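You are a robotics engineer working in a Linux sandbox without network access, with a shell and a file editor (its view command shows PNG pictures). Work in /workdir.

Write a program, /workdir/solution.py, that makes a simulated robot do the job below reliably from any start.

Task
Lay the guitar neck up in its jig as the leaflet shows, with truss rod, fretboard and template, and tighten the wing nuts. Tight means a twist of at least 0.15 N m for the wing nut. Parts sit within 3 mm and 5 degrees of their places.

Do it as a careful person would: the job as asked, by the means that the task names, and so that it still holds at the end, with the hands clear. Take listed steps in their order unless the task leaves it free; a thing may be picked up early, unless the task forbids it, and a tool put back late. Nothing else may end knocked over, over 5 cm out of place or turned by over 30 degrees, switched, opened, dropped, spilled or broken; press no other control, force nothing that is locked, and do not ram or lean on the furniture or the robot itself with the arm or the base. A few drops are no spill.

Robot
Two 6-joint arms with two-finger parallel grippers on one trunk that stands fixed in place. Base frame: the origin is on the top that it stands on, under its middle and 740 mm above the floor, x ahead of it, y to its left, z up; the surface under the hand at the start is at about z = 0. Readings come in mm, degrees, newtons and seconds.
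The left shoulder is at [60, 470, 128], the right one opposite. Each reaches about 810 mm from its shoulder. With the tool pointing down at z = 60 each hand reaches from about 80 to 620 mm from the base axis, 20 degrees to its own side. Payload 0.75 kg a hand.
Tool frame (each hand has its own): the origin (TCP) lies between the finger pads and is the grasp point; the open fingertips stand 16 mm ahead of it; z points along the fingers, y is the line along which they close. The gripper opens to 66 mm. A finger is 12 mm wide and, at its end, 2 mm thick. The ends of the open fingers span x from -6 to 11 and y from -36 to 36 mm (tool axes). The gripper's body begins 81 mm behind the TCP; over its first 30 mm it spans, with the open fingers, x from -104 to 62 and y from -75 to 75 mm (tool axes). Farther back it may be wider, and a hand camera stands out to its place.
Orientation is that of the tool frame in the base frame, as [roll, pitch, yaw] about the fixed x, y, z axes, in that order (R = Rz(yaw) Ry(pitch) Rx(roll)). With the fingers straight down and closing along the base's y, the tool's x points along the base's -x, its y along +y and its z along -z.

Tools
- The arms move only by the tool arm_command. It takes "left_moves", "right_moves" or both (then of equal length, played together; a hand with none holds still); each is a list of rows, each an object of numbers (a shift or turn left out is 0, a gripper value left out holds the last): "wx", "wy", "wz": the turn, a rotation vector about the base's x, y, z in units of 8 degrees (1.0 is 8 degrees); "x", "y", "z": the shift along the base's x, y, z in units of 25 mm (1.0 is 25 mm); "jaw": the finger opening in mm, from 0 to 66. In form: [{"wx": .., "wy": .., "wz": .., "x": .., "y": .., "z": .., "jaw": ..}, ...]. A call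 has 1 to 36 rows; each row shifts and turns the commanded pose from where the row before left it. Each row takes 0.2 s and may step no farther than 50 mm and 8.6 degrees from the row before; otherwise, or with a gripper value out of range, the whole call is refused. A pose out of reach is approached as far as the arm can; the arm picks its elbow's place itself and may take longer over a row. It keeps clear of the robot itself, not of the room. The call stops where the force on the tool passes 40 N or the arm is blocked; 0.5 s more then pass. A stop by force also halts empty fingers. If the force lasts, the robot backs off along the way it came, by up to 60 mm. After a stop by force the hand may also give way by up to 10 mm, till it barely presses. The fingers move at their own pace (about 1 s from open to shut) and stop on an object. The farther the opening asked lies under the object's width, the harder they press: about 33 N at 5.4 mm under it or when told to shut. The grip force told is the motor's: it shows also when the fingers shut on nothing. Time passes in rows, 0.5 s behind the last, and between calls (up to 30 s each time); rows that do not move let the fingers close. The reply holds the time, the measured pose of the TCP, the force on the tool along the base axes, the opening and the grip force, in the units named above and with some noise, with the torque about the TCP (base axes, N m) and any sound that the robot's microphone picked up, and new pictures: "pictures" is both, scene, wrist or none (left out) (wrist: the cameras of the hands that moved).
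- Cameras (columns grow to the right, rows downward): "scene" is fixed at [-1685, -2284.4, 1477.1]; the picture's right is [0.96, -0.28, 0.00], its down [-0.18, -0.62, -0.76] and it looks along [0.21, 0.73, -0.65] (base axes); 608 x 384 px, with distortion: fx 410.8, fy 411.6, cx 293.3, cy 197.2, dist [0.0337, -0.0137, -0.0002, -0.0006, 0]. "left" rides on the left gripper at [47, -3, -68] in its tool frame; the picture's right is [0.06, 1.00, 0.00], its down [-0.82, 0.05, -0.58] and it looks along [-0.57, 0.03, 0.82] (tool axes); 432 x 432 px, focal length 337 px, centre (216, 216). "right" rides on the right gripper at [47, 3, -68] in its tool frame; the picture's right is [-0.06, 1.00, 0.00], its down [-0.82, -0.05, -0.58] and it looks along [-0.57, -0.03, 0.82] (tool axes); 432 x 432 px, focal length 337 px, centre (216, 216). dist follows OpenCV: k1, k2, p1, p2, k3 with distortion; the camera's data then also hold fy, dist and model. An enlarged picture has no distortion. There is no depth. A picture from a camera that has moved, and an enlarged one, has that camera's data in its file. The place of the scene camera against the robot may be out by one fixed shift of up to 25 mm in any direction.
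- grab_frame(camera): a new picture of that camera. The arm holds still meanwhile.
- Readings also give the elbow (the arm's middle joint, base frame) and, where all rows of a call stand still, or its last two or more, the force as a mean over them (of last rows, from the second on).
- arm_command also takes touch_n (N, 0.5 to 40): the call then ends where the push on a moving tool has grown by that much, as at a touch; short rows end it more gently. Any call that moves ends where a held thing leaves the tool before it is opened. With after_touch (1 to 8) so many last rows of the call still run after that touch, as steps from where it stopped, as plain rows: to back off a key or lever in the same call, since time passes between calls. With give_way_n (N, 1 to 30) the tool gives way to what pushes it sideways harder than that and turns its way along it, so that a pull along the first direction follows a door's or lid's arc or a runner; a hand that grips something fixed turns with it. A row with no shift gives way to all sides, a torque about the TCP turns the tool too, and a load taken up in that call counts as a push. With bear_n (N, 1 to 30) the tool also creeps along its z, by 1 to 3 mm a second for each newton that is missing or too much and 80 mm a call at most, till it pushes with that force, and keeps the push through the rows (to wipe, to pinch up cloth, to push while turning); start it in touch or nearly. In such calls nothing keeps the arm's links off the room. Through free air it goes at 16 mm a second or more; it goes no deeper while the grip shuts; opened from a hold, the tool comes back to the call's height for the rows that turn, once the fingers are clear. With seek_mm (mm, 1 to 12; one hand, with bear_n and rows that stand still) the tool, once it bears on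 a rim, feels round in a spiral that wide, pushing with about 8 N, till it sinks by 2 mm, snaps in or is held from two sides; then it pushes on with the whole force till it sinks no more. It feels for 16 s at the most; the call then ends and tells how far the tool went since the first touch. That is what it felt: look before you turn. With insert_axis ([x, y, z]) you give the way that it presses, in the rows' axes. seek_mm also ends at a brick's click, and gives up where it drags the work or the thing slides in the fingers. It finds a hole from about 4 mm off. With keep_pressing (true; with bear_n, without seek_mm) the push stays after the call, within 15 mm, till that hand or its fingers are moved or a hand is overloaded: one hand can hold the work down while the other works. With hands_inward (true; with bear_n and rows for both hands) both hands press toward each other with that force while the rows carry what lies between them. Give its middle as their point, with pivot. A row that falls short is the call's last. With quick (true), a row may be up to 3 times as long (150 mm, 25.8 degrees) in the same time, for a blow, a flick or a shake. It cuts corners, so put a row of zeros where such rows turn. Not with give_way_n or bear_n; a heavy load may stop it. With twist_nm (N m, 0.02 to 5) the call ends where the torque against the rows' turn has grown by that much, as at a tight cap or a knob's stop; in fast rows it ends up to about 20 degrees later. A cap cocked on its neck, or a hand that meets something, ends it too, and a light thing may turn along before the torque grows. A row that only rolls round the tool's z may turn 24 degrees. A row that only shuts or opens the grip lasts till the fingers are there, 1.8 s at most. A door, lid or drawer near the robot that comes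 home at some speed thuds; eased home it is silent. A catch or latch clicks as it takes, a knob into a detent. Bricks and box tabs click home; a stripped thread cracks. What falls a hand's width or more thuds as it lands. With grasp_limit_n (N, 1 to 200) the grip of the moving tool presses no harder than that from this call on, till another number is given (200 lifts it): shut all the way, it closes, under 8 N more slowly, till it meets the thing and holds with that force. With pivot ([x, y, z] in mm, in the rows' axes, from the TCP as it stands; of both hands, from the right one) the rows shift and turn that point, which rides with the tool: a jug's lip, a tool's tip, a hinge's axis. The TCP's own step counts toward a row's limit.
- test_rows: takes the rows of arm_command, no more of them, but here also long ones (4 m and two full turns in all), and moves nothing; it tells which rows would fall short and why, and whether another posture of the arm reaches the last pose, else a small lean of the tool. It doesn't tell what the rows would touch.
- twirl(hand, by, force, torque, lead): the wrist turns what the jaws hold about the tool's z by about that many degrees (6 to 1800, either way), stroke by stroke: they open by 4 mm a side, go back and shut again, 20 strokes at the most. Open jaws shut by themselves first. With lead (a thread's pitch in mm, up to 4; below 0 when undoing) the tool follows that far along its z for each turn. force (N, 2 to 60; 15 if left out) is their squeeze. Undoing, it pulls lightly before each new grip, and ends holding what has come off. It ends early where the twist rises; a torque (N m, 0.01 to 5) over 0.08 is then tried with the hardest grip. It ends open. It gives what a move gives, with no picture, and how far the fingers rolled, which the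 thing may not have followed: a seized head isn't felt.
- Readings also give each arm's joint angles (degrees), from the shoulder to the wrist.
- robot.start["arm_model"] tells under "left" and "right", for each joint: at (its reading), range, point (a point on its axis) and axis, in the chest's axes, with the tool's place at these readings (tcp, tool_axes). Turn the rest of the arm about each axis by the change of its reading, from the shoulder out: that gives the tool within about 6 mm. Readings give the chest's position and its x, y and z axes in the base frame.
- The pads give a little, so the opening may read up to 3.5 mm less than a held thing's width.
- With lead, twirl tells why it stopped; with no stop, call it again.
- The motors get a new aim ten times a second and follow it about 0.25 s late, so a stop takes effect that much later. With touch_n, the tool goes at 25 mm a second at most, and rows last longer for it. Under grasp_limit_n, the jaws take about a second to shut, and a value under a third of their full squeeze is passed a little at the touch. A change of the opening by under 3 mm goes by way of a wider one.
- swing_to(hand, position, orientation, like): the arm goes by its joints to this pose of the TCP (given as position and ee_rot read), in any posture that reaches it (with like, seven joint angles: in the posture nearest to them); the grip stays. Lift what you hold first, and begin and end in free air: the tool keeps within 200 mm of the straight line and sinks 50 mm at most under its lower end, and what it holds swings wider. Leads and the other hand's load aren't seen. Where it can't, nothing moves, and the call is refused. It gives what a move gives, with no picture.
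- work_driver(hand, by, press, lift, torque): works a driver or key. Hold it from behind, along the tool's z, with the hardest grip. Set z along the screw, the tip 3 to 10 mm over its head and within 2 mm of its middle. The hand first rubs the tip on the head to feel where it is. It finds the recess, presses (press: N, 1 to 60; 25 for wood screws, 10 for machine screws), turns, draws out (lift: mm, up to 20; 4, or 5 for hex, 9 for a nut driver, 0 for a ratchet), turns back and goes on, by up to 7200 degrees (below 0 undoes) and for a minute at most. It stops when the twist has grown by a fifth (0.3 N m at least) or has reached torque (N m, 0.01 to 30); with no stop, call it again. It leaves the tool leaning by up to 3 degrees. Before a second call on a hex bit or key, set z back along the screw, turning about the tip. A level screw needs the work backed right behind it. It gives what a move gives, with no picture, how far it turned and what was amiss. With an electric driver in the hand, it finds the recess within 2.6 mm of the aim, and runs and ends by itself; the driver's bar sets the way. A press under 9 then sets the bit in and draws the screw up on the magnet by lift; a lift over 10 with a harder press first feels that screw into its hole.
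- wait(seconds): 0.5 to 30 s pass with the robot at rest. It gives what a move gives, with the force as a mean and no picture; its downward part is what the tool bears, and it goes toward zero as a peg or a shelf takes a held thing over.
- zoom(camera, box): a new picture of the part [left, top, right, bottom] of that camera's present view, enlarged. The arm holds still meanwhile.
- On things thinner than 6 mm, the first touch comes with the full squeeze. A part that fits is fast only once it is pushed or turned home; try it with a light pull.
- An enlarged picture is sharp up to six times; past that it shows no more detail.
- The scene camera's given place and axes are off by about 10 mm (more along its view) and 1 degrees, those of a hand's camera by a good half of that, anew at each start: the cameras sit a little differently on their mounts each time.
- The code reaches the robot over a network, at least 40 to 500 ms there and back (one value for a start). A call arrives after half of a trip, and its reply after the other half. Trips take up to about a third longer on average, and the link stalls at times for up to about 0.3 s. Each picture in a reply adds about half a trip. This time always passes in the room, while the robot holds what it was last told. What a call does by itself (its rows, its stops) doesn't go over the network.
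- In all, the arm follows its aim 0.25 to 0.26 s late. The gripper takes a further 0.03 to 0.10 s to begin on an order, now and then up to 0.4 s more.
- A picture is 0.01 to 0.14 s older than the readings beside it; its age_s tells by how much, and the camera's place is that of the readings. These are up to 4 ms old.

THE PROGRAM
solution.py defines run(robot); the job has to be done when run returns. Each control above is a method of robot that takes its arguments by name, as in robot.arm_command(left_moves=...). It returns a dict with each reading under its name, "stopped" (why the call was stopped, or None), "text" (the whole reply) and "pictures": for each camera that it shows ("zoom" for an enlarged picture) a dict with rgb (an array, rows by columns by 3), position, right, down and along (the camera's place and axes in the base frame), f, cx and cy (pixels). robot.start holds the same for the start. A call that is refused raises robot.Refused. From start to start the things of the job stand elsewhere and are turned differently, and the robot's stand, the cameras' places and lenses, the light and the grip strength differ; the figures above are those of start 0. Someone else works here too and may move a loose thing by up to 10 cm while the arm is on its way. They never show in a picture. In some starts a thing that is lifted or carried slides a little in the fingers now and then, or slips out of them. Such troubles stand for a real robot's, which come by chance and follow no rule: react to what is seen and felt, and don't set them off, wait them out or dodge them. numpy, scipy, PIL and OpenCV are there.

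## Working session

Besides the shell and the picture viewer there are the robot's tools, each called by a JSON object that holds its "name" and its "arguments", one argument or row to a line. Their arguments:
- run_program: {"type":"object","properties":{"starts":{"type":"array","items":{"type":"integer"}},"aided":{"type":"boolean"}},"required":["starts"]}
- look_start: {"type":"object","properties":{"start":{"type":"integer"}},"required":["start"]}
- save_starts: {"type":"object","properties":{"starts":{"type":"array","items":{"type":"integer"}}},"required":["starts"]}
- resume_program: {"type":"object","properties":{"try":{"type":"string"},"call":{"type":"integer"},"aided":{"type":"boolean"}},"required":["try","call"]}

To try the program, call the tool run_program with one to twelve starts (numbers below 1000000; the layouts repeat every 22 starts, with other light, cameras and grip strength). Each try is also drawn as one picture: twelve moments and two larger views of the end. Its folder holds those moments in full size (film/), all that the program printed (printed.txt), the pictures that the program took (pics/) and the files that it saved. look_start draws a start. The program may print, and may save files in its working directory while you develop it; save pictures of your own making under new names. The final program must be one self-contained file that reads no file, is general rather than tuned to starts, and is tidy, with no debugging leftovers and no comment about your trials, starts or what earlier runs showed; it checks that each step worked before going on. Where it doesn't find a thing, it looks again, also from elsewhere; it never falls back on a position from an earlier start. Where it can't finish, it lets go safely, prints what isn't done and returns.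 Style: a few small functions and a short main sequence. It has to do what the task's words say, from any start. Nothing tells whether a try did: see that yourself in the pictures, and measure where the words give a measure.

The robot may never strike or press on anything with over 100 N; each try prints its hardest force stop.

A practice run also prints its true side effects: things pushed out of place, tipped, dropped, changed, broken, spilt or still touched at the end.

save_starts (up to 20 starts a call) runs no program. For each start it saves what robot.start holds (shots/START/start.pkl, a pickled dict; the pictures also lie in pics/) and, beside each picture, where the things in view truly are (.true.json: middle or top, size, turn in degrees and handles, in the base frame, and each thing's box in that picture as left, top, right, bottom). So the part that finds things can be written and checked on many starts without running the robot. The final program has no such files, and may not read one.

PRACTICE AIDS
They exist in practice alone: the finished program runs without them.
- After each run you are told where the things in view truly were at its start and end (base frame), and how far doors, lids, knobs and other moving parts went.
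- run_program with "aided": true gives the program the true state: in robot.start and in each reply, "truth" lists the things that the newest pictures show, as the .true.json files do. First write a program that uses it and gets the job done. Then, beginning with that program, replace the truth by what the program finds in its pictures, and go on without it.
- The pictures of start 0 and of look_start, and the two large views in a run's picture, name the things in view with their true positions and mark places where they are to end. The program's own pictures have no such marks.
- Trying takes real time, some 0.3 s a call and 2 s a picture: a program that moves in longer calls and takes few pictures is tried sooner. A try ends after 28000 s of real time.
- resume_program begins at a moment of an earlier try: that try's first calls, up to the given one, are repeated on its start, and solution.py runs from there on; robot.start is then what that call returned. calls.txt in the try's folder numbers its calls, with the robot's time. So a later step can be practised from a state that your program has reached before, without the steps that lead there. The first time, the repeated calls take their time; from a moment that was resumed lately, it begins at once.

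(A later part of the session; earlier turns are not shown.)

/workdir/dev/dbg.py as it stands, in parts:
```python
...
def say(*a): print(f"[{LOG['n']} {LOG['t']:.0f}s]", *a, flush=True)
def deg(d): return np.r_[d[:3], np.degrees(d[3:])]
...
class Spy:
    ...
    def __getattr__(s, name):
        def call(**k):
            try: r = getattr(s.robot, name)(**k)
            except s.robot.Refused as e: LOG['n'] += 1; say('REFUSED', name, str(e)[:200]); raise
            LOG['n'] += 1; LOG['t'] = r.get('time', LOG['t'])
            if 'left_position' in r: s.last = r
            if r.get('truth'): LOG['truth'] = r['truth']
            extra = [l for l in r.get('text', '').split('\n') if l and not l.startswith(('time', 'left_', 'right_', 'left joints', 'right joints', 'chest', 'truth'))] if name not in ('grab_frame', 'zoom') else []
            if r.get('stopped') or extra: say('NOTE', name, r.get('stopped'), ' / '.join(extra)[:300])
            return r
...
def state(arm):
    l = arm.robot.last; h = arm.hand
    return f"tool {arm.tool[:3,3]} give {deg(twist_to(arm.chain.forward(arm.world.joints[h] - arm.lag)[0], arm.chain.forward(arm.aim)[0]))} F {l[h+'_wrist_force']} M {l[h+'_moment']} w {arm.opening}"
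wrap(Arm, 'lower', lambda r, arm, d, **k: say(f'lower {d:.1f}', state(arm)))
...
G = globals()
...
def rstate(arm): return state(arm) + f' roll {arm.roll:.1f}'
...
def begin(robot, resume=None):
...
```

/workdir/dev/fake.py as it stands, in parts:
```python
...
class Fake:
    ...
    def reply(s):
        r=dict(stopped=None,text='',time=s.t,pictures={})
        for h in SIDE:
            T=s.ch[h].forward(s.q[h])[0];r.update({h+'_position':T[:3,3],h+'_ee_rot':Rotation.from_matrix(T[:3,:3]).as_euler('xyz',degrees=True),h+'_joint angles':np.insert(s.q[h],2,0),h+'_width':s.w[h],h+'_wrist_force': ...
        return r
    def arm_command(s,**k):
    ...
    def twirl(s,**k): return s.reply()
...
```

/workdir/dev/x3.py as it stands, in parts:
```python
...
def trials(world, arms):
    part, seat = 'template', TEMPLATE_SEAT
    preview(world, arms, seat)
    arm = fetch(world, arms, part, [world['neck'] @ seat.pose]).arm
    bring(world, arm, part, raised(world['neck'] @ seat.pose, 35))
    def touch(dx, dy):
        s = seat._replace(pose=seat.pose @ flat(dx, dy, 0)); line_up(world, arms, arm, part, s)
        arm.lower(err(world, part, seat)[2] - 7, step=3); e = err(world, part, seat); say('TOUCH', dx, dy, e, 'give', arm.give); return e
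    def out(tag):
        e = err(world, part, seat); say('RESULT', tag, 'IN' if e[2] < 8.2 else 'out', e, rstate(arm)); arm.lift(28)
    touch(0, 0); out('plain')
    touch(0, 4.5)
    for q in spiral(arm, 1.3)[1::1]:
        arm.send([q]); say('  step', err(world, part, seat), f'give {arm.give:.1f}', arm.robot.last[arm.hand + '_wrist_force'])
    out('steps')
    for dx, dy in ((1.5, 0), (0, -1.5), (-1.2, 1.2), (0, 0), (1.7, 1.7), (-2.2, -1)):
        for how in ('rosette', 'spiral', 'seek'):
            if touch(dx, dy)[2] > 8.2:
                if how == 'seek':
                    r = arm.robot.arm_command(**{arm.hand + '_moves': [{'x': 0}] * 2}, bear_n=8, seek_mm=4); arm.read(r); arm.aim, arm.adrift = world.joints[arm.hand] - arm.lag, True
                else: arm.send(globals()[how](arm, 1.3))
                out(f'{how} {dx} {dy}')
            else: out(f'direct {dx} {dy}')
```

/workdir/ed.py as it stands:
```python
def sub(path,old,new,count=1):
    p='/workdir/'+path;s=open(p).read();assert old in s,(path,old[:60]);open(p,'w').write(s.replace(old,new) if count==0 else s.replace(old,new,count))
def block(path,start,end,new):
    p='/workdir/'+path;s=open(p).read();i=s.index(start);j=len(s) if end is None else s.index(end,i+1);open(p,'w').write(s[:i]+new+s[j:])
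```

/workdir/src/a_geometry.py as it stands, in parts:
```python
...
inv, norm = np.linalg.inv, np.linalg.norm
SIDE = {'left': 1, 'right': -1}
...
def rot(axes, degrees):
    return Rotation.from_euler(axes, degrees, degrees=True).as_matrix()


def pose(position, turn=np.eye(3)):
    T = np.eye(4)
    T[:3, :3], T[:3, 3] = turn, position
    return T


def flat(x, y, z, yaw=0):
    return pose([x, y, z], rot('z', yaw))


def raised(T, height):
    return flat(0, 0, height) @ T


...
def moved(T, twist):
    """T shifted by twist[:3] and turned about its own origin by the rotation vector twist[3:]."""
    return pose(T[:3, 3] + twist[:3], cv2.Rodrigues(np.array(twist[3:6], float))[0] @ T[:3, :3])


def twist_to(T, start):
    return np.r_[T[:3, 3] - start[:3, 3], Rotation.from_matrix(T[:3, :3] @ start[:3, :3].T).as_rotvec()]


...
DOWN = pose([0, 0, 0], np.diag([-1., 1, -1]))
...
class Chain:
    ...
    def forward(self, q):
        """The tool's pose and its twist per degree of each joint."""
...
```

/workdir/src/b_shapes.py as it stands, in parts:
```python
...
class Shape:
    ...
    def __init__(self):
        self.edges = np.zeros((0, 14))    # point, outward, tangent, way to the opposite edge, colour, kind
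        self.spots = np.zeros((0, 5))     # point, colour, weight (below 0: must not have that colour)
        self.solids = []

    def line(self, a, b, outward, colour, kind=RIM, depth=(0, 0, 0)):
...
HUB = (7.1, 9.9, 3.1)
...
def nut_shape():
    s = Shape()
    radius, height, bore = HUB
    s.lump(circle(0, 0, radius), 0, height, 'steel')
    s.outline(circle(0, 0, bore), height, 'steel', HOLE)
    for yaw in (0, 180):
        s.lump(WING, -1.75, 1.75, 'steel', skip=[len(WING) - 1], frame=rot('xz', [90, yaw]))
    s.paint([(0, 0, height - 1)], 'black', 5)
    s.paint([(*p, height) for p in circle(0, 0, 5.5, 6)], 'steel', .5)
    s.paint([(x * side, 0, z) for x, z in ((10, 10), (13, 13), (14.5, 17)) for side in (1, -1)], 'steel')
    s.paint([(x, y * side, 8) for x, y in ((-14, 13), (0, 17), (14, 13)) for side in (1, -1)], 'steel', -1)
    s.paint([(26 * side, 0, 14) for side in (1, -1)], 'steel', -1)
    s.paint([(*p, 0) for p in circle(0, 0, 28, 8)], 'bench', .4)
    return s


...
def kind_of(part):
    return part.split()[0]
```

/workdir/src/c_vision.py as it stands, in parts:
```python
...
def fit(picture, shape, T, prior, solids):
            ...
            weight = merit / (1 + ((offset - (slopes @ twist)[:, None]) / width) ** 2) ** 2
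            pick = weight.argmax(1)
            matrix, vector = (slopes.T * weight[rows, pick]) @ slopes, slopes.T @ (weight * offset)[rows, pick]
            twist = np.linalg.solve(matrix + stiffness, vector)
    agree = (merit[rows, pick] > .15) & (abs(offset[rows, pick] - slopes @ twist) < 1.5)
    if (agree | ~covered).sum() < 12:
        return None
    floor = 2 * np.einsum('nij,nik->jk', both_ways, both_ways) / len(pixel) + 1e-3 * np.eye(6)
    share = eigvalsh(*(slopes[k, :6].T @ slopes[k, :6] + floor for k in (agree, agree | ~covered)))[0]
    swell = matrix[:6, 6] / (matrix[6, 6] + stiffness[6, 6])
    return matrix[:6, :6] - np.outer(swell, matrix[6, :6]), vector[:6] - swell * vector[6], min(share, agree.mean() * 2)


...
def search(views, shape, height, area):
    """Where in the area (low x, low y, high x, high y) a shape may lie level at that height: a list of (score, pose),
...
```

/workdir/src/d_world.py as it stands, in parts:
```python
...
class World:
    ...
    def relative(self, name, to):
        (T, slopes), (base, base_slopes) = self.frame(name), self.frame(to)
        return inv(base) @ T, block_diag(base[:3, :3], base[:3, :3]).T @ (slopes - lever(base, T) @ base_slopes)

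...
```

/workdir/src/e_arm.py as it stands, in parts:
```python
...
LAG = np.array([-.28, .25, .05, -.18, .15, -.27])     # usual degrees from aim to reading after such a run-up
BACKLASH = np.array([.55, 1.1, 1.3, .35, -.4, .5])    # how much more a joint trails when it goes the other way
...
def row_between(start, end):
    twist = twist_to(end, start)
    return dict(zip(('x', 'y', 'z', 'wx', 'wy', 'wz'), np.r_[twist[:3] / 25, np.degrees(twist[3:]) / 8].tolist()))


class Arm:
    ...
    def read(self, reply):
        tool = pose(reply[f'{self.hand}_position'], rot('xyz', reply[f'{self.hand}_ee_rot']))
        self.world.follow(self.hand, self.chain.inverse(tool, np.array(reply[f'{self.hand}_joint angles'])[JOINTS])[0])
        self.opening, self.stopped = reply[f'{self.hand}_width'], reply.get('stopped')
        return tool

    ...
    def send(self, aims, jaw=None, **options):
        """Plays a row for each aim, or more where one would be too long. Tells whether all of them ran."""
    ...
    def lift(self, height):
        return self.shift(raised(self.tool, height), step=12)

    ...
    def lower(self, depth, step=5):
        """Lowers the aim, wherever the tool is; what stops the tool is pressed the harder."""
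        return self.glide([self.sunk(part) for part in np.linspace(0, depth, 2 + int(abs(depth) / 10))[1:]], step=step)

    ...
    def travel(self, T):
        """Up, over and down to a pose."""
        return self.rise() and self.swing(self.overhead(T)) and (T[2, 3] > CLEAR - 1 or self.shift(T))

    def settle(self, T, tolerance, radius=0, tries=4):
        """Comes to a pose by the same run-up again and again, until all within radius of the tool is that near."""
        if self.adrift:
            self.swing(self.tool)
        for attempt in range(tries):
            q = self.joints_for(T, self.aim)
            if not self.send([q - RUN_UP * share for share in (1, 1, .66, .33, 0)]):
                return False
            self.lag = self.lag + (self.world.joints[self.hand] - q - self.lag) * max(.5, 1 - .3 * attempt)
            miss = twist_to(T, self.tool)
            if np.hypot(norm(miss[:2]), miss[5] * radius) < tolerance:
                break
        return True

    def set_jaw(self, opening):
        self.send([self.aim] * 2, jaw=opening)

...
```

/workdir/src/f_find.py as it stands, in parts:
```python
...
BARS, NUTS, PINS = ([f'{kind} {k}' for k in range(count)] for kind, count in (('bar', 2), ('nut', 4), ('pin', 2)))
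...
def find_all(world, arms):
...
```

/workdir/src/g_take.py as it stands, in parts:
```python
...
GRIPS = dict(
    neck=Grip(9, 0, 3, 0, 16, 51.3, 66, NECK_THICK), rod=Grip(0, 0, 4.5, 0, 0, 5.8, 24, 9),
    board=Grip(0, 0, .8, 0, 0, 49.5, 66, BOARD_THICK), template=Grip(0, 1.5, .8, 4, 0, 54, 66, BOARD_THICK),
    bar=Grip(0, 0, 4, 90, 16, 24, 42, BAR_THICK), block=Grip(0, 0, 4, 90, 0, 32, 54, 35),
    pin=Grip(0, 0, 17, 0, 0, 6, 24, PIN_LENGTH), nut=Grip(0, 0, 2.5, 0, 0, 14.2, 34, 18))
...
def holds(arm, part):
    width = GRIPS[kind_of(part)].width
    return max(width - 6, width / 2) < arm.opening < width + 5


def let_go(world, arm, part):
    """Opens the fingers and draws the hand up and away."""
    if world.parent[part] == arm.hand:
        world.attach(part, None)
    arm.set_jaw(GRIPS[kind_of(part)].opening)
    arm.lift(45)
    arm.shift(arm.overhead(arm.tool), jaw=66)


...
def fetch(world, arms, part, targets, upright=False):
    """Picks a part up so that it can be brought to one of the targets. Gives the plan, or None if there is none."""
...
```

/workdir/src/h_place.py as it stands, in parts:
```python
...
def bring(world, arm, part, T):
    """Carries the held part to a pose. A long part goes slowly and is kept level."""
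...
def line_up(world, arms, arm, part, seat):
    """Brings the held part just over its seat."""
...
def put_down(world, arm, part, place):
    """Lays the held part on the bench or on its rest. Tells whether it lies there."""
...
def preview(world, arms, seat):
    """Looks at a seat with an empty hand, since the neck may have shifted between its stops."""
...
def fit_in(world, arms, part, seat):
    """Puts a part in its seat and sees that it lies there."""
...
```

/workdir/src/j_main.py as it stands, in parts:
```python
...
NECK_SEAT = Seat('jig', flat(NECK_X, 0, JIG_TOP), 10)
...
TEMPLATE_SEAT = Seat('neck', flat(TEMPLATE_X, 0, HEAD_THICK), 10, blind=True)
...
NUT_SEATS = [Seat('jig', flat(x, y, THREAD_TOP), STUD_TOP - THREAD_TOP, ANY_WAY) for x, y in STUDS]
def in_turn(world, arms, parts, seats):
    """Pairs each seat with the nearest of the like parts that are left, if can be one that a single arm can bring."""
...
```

View /workdir/pics/a.png

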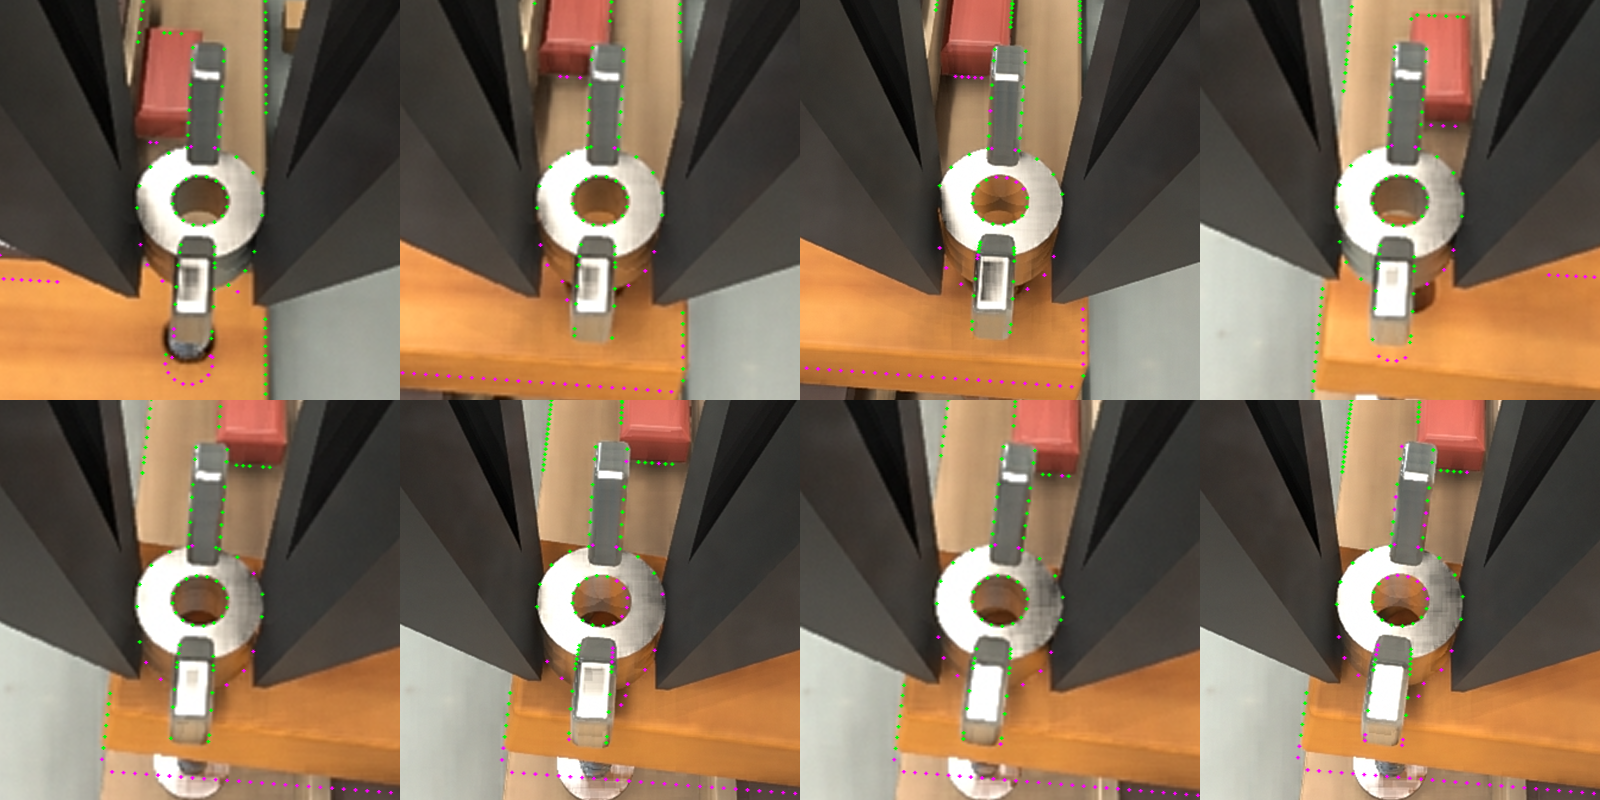

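```bash
cd /workdir; grep -c "out of reach" runs/01[0-3]*/printed.txt; grep -h "out of reach" runs/01[0-3]*/printed.txt | cut -c1-260 | head -5; python3 - <<'E'
import re,glob,numpy as np
L=[]
for f in glob.glob('runs/01[23]*/printed.txt'):
    for l in open(f):
        m=re.search(r'settle \w+ \[(.*?)\] lag \[(.*?)\]',l)
        if m: L.append([float(x) for x in (m[1]+' '+m[2]).split()])
L=np.array(L);np.set_printoptions(precision=2,suppress=True,linewidth=200);print(len(L));print(L.min(0));print(L.max(0));print(L.mean(0));print(L.std(0))
E
grep -h "INSERT\|felt" runs/01[1-3]*/printed.txt | cut -c1-200
```

```text
runs/010_start2/printed.txt:0
runs/011_start2/printed.txt:0
runs/011_start5/printed.txt:0
runs/012_start0/printed.txt:0
runs/012_start2/printed.txt:0
runs/012_start4/printed.txt:0
runs/012_start8/printed.txt:0
runs/013_start0/printed.txt:0
runs/013_start1/printed.txt:0
runs/013_start12/printed.txt:0
runs/013_start2/printed.txt:0
122
[-1.74 -1.49 -2.81 -0.42 -0.39 -0.37 -0.6  -0.06 -0.31 -0.53 -0.64 -0.89]
[1.58 1.53 6.57 0.75 0.82 0.34 0.04 1.02 1.48 0.26 0.45 0.18]
[ 0.02  0.03  0.24  0.02 -0.02 -0.01 -0.29  0.4   0.24 -0.2   0.02 -0.29]
[0.56 0.58 1.42 0.18 0.18 0.14 0.1  0.23 0.25 0.13 0.18 0.18]
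[42 90s] INSERT neck True [-0.08 -0.4   0.5  -0.27 -0.26  0.02]
[73 143s] felt tool [363.7  253.64  57.06] give [ 0.24 -0.81  4.69 -0.52 -0.47  0.41] F [-3.6, 3.3, 9.2] M [-0.14, -0.07, -0.02] w 5.2
[73 143s] INSERT rod True [ 0.36 -0.94  1.66 -0.35 -0.35  0.5 ]
[106 202s] felt tool [364.42 -64.76  59.48] give [-0.08  2.22  4.55  0.72 -0.34  0.31] F [-1.6, -3.4, 5.5] M [0.11, -0.12, 0.05] w 51.2
[106 202s] INSERT template False [-0.07  2.61  7.3   0.81 -0.34  0.27]
[114 222s] felt tool [364.2  -64.48  59.25] give [ 0.04  2.75  4.31  0.96 -0.37  0.47] F [-0.4, -2.1, 6.0] M [0.04, -0.14, 0.13] w 50.8
[114 222s] INSERT template False [-0.06  3.01  7.16  0.8  -0.71  0.57]
[49 107s] INSERT neck True [-0.27  0.34  0.26 -0.09 -0.03  0.05]
[77 156s] felt tool [364.45  52.89  56.82] give [ 0.05 -0.16  5.3  -0.41 -0.19  0.7 ] F [-2.9, 4.4, 6.0] M [-0.02, -0.05, 0.0] w 5.3
[77 156s] INSERT rod False [ 0.06  0.01  2.29 -0.52 -0.27  0.74]
[90 182s] felt tool [364.67  52.25  56.81] give [ 0.3  -0.54  5.74 -0.63 -0.15  0.47] F [-3.9, 6.4, 7.0] M [-0.06, -0.13, 0.05] w 5.3
[90 182s] INSERT rod False [ 0.33 -0.81  2.62 -0.55 -0.22  0.45]
[121 240s] felt tool [ 348.4  -123.86   61.84] give [-1.26 -0.77 -4.64 -0.14  0.17 -0.41] F [-0.8, -2.0, -0.2] M [0.09, -0.14, -0.08] w 4.6
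[123 250s] felt tool [ 349.49 -122.34   61.53] give [-0.16  0.73  5.18  0.57 -0.4  -0.43] F [-3.5, -5.0, 9.8] M [-0.01, -0.04, -0.03] w 4.6
[123 250s] INSERT pin 0 False [-0.03  0.88  2.31  0.54 -0.29 -0.47]
[138 280s] felt tool [ 349.43 -122.75   61.56] give [-0.04  0.82  5.13  0.5  -0.58 -0.63] F [-2.7, -4.4, 7.8] M [-0.02, -0.1, -0.05] w 4.6
[138 280s] INSERT pin 0 False [ 0.02  0.56  2.35  0.41 -0.47 -0.69]
[164 328s] felt tool [ 363.08 -269.66   50.87] give [-1.03 -0.37 -1.97 -0.31  0.19  0.1 ] F [-3.6, -3.1, 0.6] M [0.03, -0.17, -0.04] w 51.8
[165 330s] INSERT template True [-0.86 -0.47  0.93 -0.21 -0.01  0.21]
[74 170s] felt tool [371.61 -61.79  39.95] give [ 0.47  3.48  6.23  1.16 -0.5  -0.26] F [-2.9, -3.0, 2.8] M [0.38, 0.06, -0.08] w 50.7
[74 170s] INSERT neck False [ 0.3   4.44  4.29  1.12 -0.4  -0.23]
[89 193s] INSERT neck True [-0.49  0.07 -0.62  0.15  0.04 -0.06]
[122 248s] INSERT rod True [ 0.08 -0.96  0.71 -0.2  -0.19  0.06]
[152 303s] felt tool [ 357.93 -116.3    61.74] give [ 0.45  0.61  6.14  0.49 -0.57 -0.39] F [-2.9, -4.4, 8.5] M [0.0, -0.1, -0.05] w 4.5
[152 303s] INSERT pin 0 False [ 0.56  0.74  2.57  0.51 -0.49 -0.4 ]
[167 334s] felt tool [ 357.69 -116.21   61.53] give [ 0.52  0.82  5.31  0.4  -0.72 -0.57] F [-2.4, -3.6, 7.6] M [0.03, -0.15, 0.0] w 4.5
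[167 334s] INSERT pin 0 False [ 0.41  0.91  2.34  0.51 -0.71 -0.48]
[194 377s] INSERT template True [-0.22  0.22  0.27  0.2  -0.05 -0.06]
[46 98s] INSERT neck True [ 0.12 -0.35  0.87  0.05 -0.06  0.02]
[77 149s] INSERT board True [ 0.13 -0.52  1.18  0.13 -0.24  0.15]
[106 196s] INSERT bar 0 True [ 0.86 -0.03 -0.47  0.05 -0.06 -0.09]
[144 255s] INSERT nut 3 True [ 0.35 -0.23 -3.24 -0.23 -0.04  0.41]
[49 116s] felt tool [362.27  88.49  36.35] give [-0.7  -0.31  0.08 -0.04 -0.2   0.05] F [-2.8, 4.7, 0.7] M [-0.03, -0.28, -0.03] w 51.1
[49 116s] INSERT neck True [ 0.36 -0.65  0.02  0.19 -0.11 -0.  ]
[81 170s] INSERT board True [ 0.08 -0.51  0.67 -0.1  -0.29 -0.14]
[110 223s] INSERT bar 0 True [ 1.11 -0.01  0.49 -0.09 -0.21 -0.05]
[49 123s] felt tool [364.8  -64.11  35.43] give [ 0.74  0.86  1.07  0.18 -0.31  0.28] F [1.2, -0.4, 0.1] M [-0.03, 0.08, 0.14] w 51.0
[49 123s] INSERT neck True [-0.42  0.47 -0.33  0.25  0.13  0.11]
[80 175s] INSERT rod True [-0.62 -0.31  8.29  0.16 -0.17 -0.11]
[128 256s] INSERT pin 0 True [ 1.06 -0.18 -0.52 -0.31 -0.08  0.12]
[158 310s] felt tool [ 349.65 -123.08   61.17] give [-0.58 -0.38 -4.14 -0.09  0.05 -0.42] F [-0.4, -2.3, -0.7] M [0.14, -0.13, -0.08] w 4.5
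[158 310s] INSERT pin 1 True [ 0.64 -0.52 -4.77 -0.01 -0.18 -0.52]
[210 405s] felt tool [364.22  57.19  58.44] give [-1.36  0.06  0.05  0.1  -0.03  0.42] F [-3.2, 4.7, 2.6] M [-0.02, -0.18, 0.2] w 48.9
[212 415s] felt tool [365.38  55.58  58.51] give [-0.27 -1.54  5.49 -0.53 -0.37  0.38] F [-3.3, 6.0, 7.0] M [0.01, 0.09, 0.06] w 48.9
[212 415s] INSERT board True [ 1.3  -0.59  2.65  0.44 -0.5   0.61]
[239 464s] felt tool [ 365.19 -265.71   60.47] give [ 1.36  2.33  4.64  0.7  -0.94  0.24] F [-1.0, -1.2, 8.4] M [0.09, -0.08, 0.18] w 51.8
[239 464s] INSERT template False [-2.32  1.72  9.74  0.97  0.64  0.04]
[250 488s] felt tool [ 364.85 -265.08   60.41] give [ 1.24  2.52  5.33  0.55 -0.97  0.58] F [-2.1, -2.5, 11.2] M [0.13, -0.03, 0.23] w 51.5
[250 488s] INSERT template False [-2.63  1.39  9.87  1.03  0.44  0.43]
[257 505s] felt tool [ 365.74 -264.86   60.01] give [ 1.32  2.3   4.8   0.76 -0.74  0.51] F [-1.9, -2.4, 9.9] M [0.11, -0.12, 0.11] w 51.5
[257 505s] INSERT template False [-2.29  2.01  9.63  1.02  0.7   0.35]
[266 526s] felt tool [ 364.49 -265.17   59.78] give [ 0.61  2.    4.43  0.45 -0.88  0.6 ] F [-2.5, -2.6, 11.4] M [0.15, -0.1, 0.14] w 51.4
[266 526s] INSERT template False [-1.66  0.85  9.68  0.84  0.35  0.48]
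[45 103s] INSERT neck True [ 0.19 -0.22  0.27 -0.08  0.11 -0.09]
[76 154s] INSERT rod True [-0.14 -0.14  7.46  0.16  0.24  0.34]
[126 242s] INSERT pin 0 True [ 0.12 -0.03 -0.15 -0.1   0.04  0.25]
[154 288s] INSERT pin 1 True [ 0.42 -0.06  0.43 -0.13 -0.02  0.01]
[203 371s] INSERT board True [0.49 0.11 0.93 0.1  0.12 0.22]
[231 424s] felt tool [ 363.1  -270.03   51.46] give [-0.52 -0.55 -1.68 -0.26 -0.04  0.23] F [-1.1, -1.6, 2.1] M [-0.04, -0.22, 0.09] w 51.5
[231 424s] INSERT template True [ 0.7  -0.52  1.19  0.05 -0.29  0.21]
[286 524s] INSERT bar 1 True [ 0.36  0.25  0.74 -0.08  0.32  0.  ]
[313 568s] INSERT bar 0 True [-1.17 -0.39 -0.62 -0.03  0.14 -0.02]
```

```bash
cd /workdir; cp -r src src_bak_014; python3 - <<'E'
from ed import *
sub('src/e_arm.py',"""        self.opening, self.stopped = reply[f'{self.hand}_width'], reply.get('stopped')
""","""        self.opening = reply[f'{self.hand}_width']
        self.stopped = reply.get('stopped') or ('out of reach' if 'out of reach' in reply.get('text', '') else None)
""")
sub('src/e_arm.py',"""            self.lag = self.lag + (self.world.joints[self.hand] - q - self.lag) * max(.5, 1 - .3 * attempt)
""","""            change = (self.world.joints[self.hand] - q - self.lag) * max(.5, 1 - .3 * attempt)
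            self.lag = np.clip(self.lag + change, LAG - 1.5, LAG + 1.5)
""")
sub('src/g_take.py',"arm.set_jaw(GRIPS[kind_of(part)].opening)\n    arm.lift(45)","arm.set_jaw(max(GRIPS[kind_of(part)].opening, min(round(arm.opening), 66)))\n    arm.lift(45)")
sub('src/b_shapes.py',"""        self.solids = []
""","""        self.solids, self.clarity = [], 1     # clarity: the share of its edges that a good match can count on
""")
sub('src/b_shapes.py',"""    radius, height, bore = HUB
""","""    (radius, height, bore), s.clarity = HUB, .5
""")
sub('src/c_vision.py',"""(agree, agree | ~covered)))[0]
""","""(agree, agree | ~covered)))[0]
    share = min(share / shape.clarity, agree.mean() * 2)
""")
sub('src/c_vision.py',"vector[:6] - swell * vector[6], min(share, agree.mean() * 2)","vector[:6] - swell * vector[6], share")
E
cat > dev/x5.py <<'E'
def err(world, part, seat): return deg(twist_to(world.relative(part, seat.base)[0], seat.pose))
def wiggle(arm, offsets):
    offsets = np.array(offsets, float); T, J = arm.chain.forward(arm.aim)
    angles = offsets / norm(J[:2, 3:5], axis=0)
    return [arm.aim + np.r_[0, 0, 0, a - BACKLASH[3:5] / 2, 0] for a in angles]
def rosette(arm, A=4., n=35):
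    k = np.arange(1, n + 1); s = A * np.sin(np.pi * k / 2) * np.minimum(1, .6 + k / 30); th = np.pi * k / n
    return wiggle(arm, np.c_[s * np.cos(th), s * np.sin(th)]) + [arm.aim]
def raster(arm, A=4., B=3., n=35):
    k = np.arange(1, n + 1)
    return wiggle(arm, np.c_[A * np.sin(np.pi * k / 2), np.interp(k, [0, n / 3, n], [0, B, -B])]) + [arm.aim]
def bench_search(world, arms, arm, part, seat, offsets, hows):
    def touch(dx, dy):
        s = seat._replace(pose=flat(dx, dy, 0) @ seat.pose); line_up(world, arms, arm, part, s)
        arm.lower(err(world, part, seat)[2] - seat.depth + 3.5, step=3); e = err(world, part, seat); say('TOUCH', dx, dy, e, f'give {arm.give:.1f}'); return e
    def out(tag):
        e0 = err(world, part, seat); arm.lower(3); e = err(world, part, seat); say('RESULT', part, tag, 'IN' if e[2] < seat.depth - 3 else 'out', e0, e, rstate(arm)); arm.lift(28)
    for k, (dx, dy) in enumerate(offsets):
        for how in hows:
            if not holds(arm, part): say('LOST'); return
            if touch(dx, dy)[2] > seat.depth - 2.2:
                if how == 'seek':
                    r = arm.robot.arm_command(**{arm.hand + '_moves': [{'x': 0}] * 2}, bear_n=6, seek_mm=4); arm.read(r); arm.aim, arm.adrift = world.joints[arm.hand] - arm.lag, True
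                elif how == 'steps':
                    for q in rosette(arm)[:14]:
                        arm.send([q]); say('  step', err(world, part, seat), f'give {arm.give:.1f}', arm.robot.last[arm.hand + '_wrist_force'])
                else: arm.send(G[how](arm))
                out(f'{how} {dx} {dy}')
            else: out(f'direct {dx} {dy}'); break
def probe(robot, arm, rnd):
    out = []
    arm.travel(flat(300, 400 * SIDE[arm.hand], 200) @ DOWN)
    here = arm.chain.forward(arm.aim)[0]
    for k in range(150):
        tilt, lean, z = rnd.choice([0, 0, -30, -15, 15, 30]), rnd.choice([0, 0, -12, 12]), rnd.choice([19, 19, 60, 150])
        if k % 5:
            az = rnd.uniform(-100, 95) * SIDE[arm.hand]; pts = [arm.shoulder[:2] + r * np.array([np.cos(np.radians(az)), np.sin(np.radians(az))]) for r in range(270, 59, -7)]
        else:
            y = rnd.uniform(-80, 300) * SIDE[arm.hand]; pts = [np.array([x, y]) for x in range(260, 39, -7)]; az = np.degrees(np.arctan2(*(pts[0] - arm.shoulder[:2])[::-1]))
        R = rot('z', az + rnd.uniform(-150, 150)) @ rot('xy', [lean, tilt]) @ DOWN[:3, :3]
        Ts = [pose([*p, z], R) for p in pts]; mid = moved(here, twist_to(Ts[0], here) / 2); mid[:2, 3] = arm.shoulder[:2] + 300 * np.array([np.cos(np.radians(az / 2)), np.sin(np.radians(az / 2))]); mid[2, 3] = 200
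        Ts = [mid] + Ts
        try: r = robot.test_rows(**{arm.hand + '_moves': [row_between(a, b) for a, b in zip([here] + Ts, Ts)]})
        except robot.Refused as e: r = str(e)
        out.append((arm.hand, Ts, r))
    pickle.dump(out, open('probe.pkl', 'wb')); print(out[0][2], out[1][2])
def run(robot):
    world, arms = begin(robot); rnd = np.random.default_rng(int(abs(robot.start['left_position'][0]) * 100))
    def offs(radii): return [tuple((r * np.array([np.cos(a), np.sin(a)])).round(1)) for r in radii for a in [rnd.uniform(0, 6.28)]]
    try:
        probe(robot, arms[int(rnd.random() < .3)], rnd)
    except Exception: traceback.print_exc()
    try:
        find_all(world, arms)
        nut, seat = next(in_turn(world, arms, NUTS, NUT_SEATS))
        seats = [seat._replace(pose=seat.pose @ flat(0, 0, 0, spin)) for spin in seat.spins]; targets = [world['jig'] @ s.pose for s in seats]
        way = fetch(world, arms, nut, targets, True); seat = next(s for s, t in zip(seats, targets) if t is way.target); arm = way.arm
        bring(world, arm, nut, raised(way.target, 32))
        bench_search(world, arms, arm, nut, seat, [(0, 0), (0, 0)], ['rosette'])
        bench_search(world, arms, arm, nut, seat, offs([1.2, 1.7, 2.2]), ['rosette', 'raster', 'seek'])
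        bench_search(world, arms, arm, nut, seat, offs([3.5]), ['steps'])
        arm.lift(45); put_down(world, arm, nut, world.homes[nut][-1])
    except Exception: traceback.print_exc()
    try:
        fit_in(world, arms, 'neck', NECK_SEAT)
        part, seat = 'template', TEMPLATE_SEAT
        preview(world, arms, seat)
        arm = fetch(world, arms, part, [world['neck'] @ seat.pose]).arm
        bring(world, arm, part, raised(world['neck'] @ seat.pose, 35))
        bench_search(world, arms, arm, part, seat, [(0, 0)], ['rosette'])
        bench_search(world, arms, arm, part, seat, offs([1.5, 2.2]), ['rosette', 'raster', 'seek'])
    except Exception: traceback.print_exc()
E
./build.sh dev/dbg.py dev/x5.py; cat dev/fake.py
```

```text
1735 solution.py
# dry run against a crude stand-in robot, only to catch coding errors before a real try
import runpy,pickle,sys,os,numpy as np
os.makedirs('/tmp/fake',exist_ok=True);os.chdir('/tmp/fake')
S=runpy.run_path('/workdir/solution.py');G=S['run'].__globals__;globals().update({k:v for k,v in G.items() if not k.startswith('__')})
class Refused(Exception): pass
class Fake:
    Refused=Refused
    def __init__(s):
        s.start=pickle.load(open('/workdir/shots/0/start.pkl','rb'));s.ch={h:Chain(s.start,h) for h in SIDE};s.q={h:s.ch[h].home.copy() for h in SIDE};s.w={h:66 for h in SIDE};s.t=0;s.width=6
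    def reply(s):
        r=dict(stopped=None,text='',time=s.t,pictures={})
        for h in SIDE:
            T=s.ch[h].forward(s.q[h])[0];r.update({h+'_position':T[:3,3],h+'_ee_rot':Rotation.from_matrix(T[:3,:3]).as_euler('xyz',degrees=True),h+'_joint angles':np.insert(s.q[h],2,0),h+'_width':s.w[h],h+'_wrist_force':[0,0,0],h+'_moment':[0,0,0]})
        return r
    def arm_command(s,**k):
        for h in SIDE:
            rows=k.get(h+'_moves',[]);assert len(rows)<=36
            for r in rows:
                d=np.array([r.get(a,0) for a in('x','y','z','wx','wy','wz')])*np.r_[[25]*3,[np.radians(8)]*3];m=3 if k.get('quick') else 1
                assert norm(d[:3])<50*m and np.degrees(norm(d[3:]))<8.6*m,d
                s.q[h],miss=s.ch[h].inverse(moved(s.ch[h].forward(s.q[h])[0],d),s.q[h]);s.t+=.2
                if miss>1 or abs(s.q[h][5])>175: print('FAKE miss',miss,s.q[h])
                if 'jaw' in r: s.w[h]=max(r['jaw'],s.width);s.t+=.5
        s.t+=.8;r=s.reply()
        if 'twist_nm' in k:
            s.n=getattr(s,'n',0)+1
            if s.n>41 and (s.n%2 or k['twist_nm']>.25): r['stopped']='the torque grew'
        return r
    def twirl(s,**k): return s.reply()
    def swing_to(s,hand,position,orientation,like): s.q[hand]=np.array(like)[JOINTS];s.t+=2;return s.reply()
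    def grab_frame(s,camera,key=None):
        C=s.ch[camera].forward(s.q[camera])[0]@given_mount(camera);p=dict(s.start['pictures'][camera]);p.update(position=C[:3,3],right=C[:3,0],down=C[:3,1],along=C[:3,2]);s.t+=1;return dict(pictures={key or camera:p},text='')
    def zoom(s,camera,box): assert min(box)>=0 and max(box)<=432;return s.grab_frame(camera,'zoom')
R=Fake()
L={'0':dict(jig=(368,165,-90),neck=(237,136,-89),board=(536,351,-90),rod=(473,351,-90),template=(486,-149,-90),block=(378,-266,-69),bar0=(626,-204,58),bar1=(515,47,-86),nut0=(348,555,33),nut1=(402,608,105),nut2=(190,330,0),nut3=(75,620,40)),
'1':dict(jig=(368,-35,-90),neck=(145,-12,89),board=(536,150,-90),rod=(473,150,-90),template=(560,-380,-69),block=(233,-484,-100),bar0=(658,-300,155),bar1=(260,-146,178),nut0=(608,231,64),nut1=(185,500,105),nut2=(301,410,0),nut3=(75,620,40))}[sys.argv[1]]
def locate(w,p,parts,*a,**k):
    for part in parts:
        if part not in w.parts(): x,y,a=L[part.replace(' ','')];w.put(part,flat(x,y,LIES_AT.get(part,0),a),spread(1,1))
    return []
G['locate']=locate;World.see_nut=lambda *a:True;World.see=lambda s,p,parts=None:{n:1. for n in s.parts()};World.match=lambda *a:1.;G['overlay']=lambda *a:np.zeros((4,4,3),np.uint8)
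_t=G['take']
def take(w,way,part): R.width=GRIPS[kind_of(part)].width;return _t(w,way,part)
G['take']=take
if len(sys.argv)>2: G['which']=lambda r:int(sys.argv[2])
S['run'](R)
```

```bash
cd /workdir; python3 - <<'E'
from ed import *
sub('dev/fake.py',"    def twirl(s,**k)","    def test_rows(s,**k): assert len(list(k.values())[0])<=36;return dict(text='ok')\n    def twirl(s,**k)")
E
OMP_NUM_THREADS=1 timeout 500 python3 dev/fake.py 0 2>&1 | grep -v "look\|settle\|lower\|lift\|jaw\|plan" | cut -c1-200 | tail -30
```

```text
{'text': 'ok'} {'text': 'ok'}
[32 52s] TAKE nut 0 True
[41 65s] TOUCH 0 0 [-0.01 -0.02  3.01 -0.    0.    0.  ] give 0.0
[42 66s] RESULT nut 0 direct 0 0 IN [-0.01 -0.02  3.01 -0.    0.    0.  ] [-0.01 -0.03  0.01 -0.    0.    0.  ] tool [413.98 370.    87.41] give [-0.02  0.01  0.01  0.    0.    0.  ] F [0, 0, 0] M [0,
[49 76s] TOUCH 0 0 [-0.01 -0.02  3.01 -0.    0.    0.  ] give 0.0
[50 78s] RESULT nut 0 direct 0 0 IN [-0.01 -0.02  3.01 -0.    0.    0.  ] [-0.01 -0.03  0.01 -0.    0.    0.  ] tool [413.98 370.    87.41] give [-0.02  0.01  0.01  0.    0.    0.  ] F [0, 0, 0] M [0,
[57 88s] TOUCH 0.8 -0.9 [ 0.79 -0.92  3.01 -0.    0.    0.  ] give 0.0
[58 89s] RESULT nut 0 direct 0.8 -0.9 IN [ 0.79 -0.92  3.01 -0.    0.    0.  ] [ 0.79 -0.93  0.01 -0.    0.    0.  ] tool [413.08 369.2   87.41] give [-0.02  0.01  0.01  0.    0.    0.  ] F [0, 0, 0] 
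[65 100s] TOUCH 0.1 1.7 [ 0.09  1.68  3.01 -0.    0.    0.  ] give 0.0
[66 101s] RESULT nut 0 direct 0.1 1.7 IN [ 0.09  1.68  3.01 -0.    0.    0.  ] [ 0.09  1.67  0.01 -0.    0.    0.  ] tool [415.68 369.9   87.41] give [-0.02  0.01  0.01  0.    0.    0.  ] F [0, 0, 0] 
[73 111s] TOUCH -0.4 -2.2 [-0.41 -2.22  3.01 -0.    0.    0.  ] give 0.0
[74 113s] RESULT nut 0 direct -0.4 -2.2 IN [-0.41 -2.22  3.01 -0.    0.    0.  ] [-0.41 -2.23  0.01 -0.    0.    0.  ] tool [411.78 370.4   87.41] give [-0.02  0.01  0.01  0.    0.    0.  ] F [0, 0, 0
[81 123s] TOUCH -0.4 -3.5 [-0.41 -3.52  3.01 -0.    0.    0.  ] give 0.0
[82 124s] RESULT nut 0 direct -0.4 -3.5 IN [-0.41 -3.52  3.01 -0.    0.    0.  ] [-0.41 -3.53  0.01 -0.    0.    0.  ] tool [410.48 370.4   87.41] give [-0.02  0.01  0.01  0.    0.    0.  ] F [0, 0, 0
[101 157s] TAKE neck True
[112 175s] INSERT neck True [-0.02 -0.02 -0.98 -0.    0.    0.  ]
[117 183s] found at neck [0. 0. 0. 0. 0. 0.]
[117 183s] SEATED neck True [-0.  0.  0.  0.  0.  0.]
[117 183s] CHECKPOINT neck cpu 10
[120 188s] neck at [-0.  0.  0.  0.  0.  0.]
[129 205s] TAKE template True
[137 217s] TOUCH 0 0 [ 0.01 -0.01  6.5  -0.   -0.   -0.  ] give 0.0
[138 218s] RESULT template direct 0 0 IN [ 0.01 -0.01  6.5  -0.   -0.   -0.  ] [ 0.02 -0.02  3.51 -0.   -0.    0.  ] tool [369.48 -66.93  54.81] give [-0.01 -0.01  0.01 -0.    0.   -0.  ] F [0, 0, 0] 
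[144 228s] TOUCH 0.5 -1.4 [ 0.51 -1.41  6.5  -0.   -0.   -0.  ] give 0.0
[145 229s] RESULT template direct 0.5 -1.4 IN [ 0.51 -1.41  6.5  -0.   -0.   -0.  ] [ 0.52 -1.42  3.51 -0.   -0.   -0.  ] tool [368.08 -67.43  54.81] give [-0.01 -0.01  0.01 -0.    0.   -0.  ] F [0, 0
[151 238s] TOUCH -2.0 0.9 [-1.99  0.89  6.5  -0.   -0.    0.  ] give 0.0
[152 240s] RESULT template direct -2.0 0.9 IN [-1.99  0.89  6.5  -0.   -0.    0.  ] [-1.98  0.88  3.51 -0.   -0.    0.  ] tool [370.38 -64.93  54.81] give [-0.01 -0.01  0.01 -0.    0.   -0.  ] F [0, 0
```

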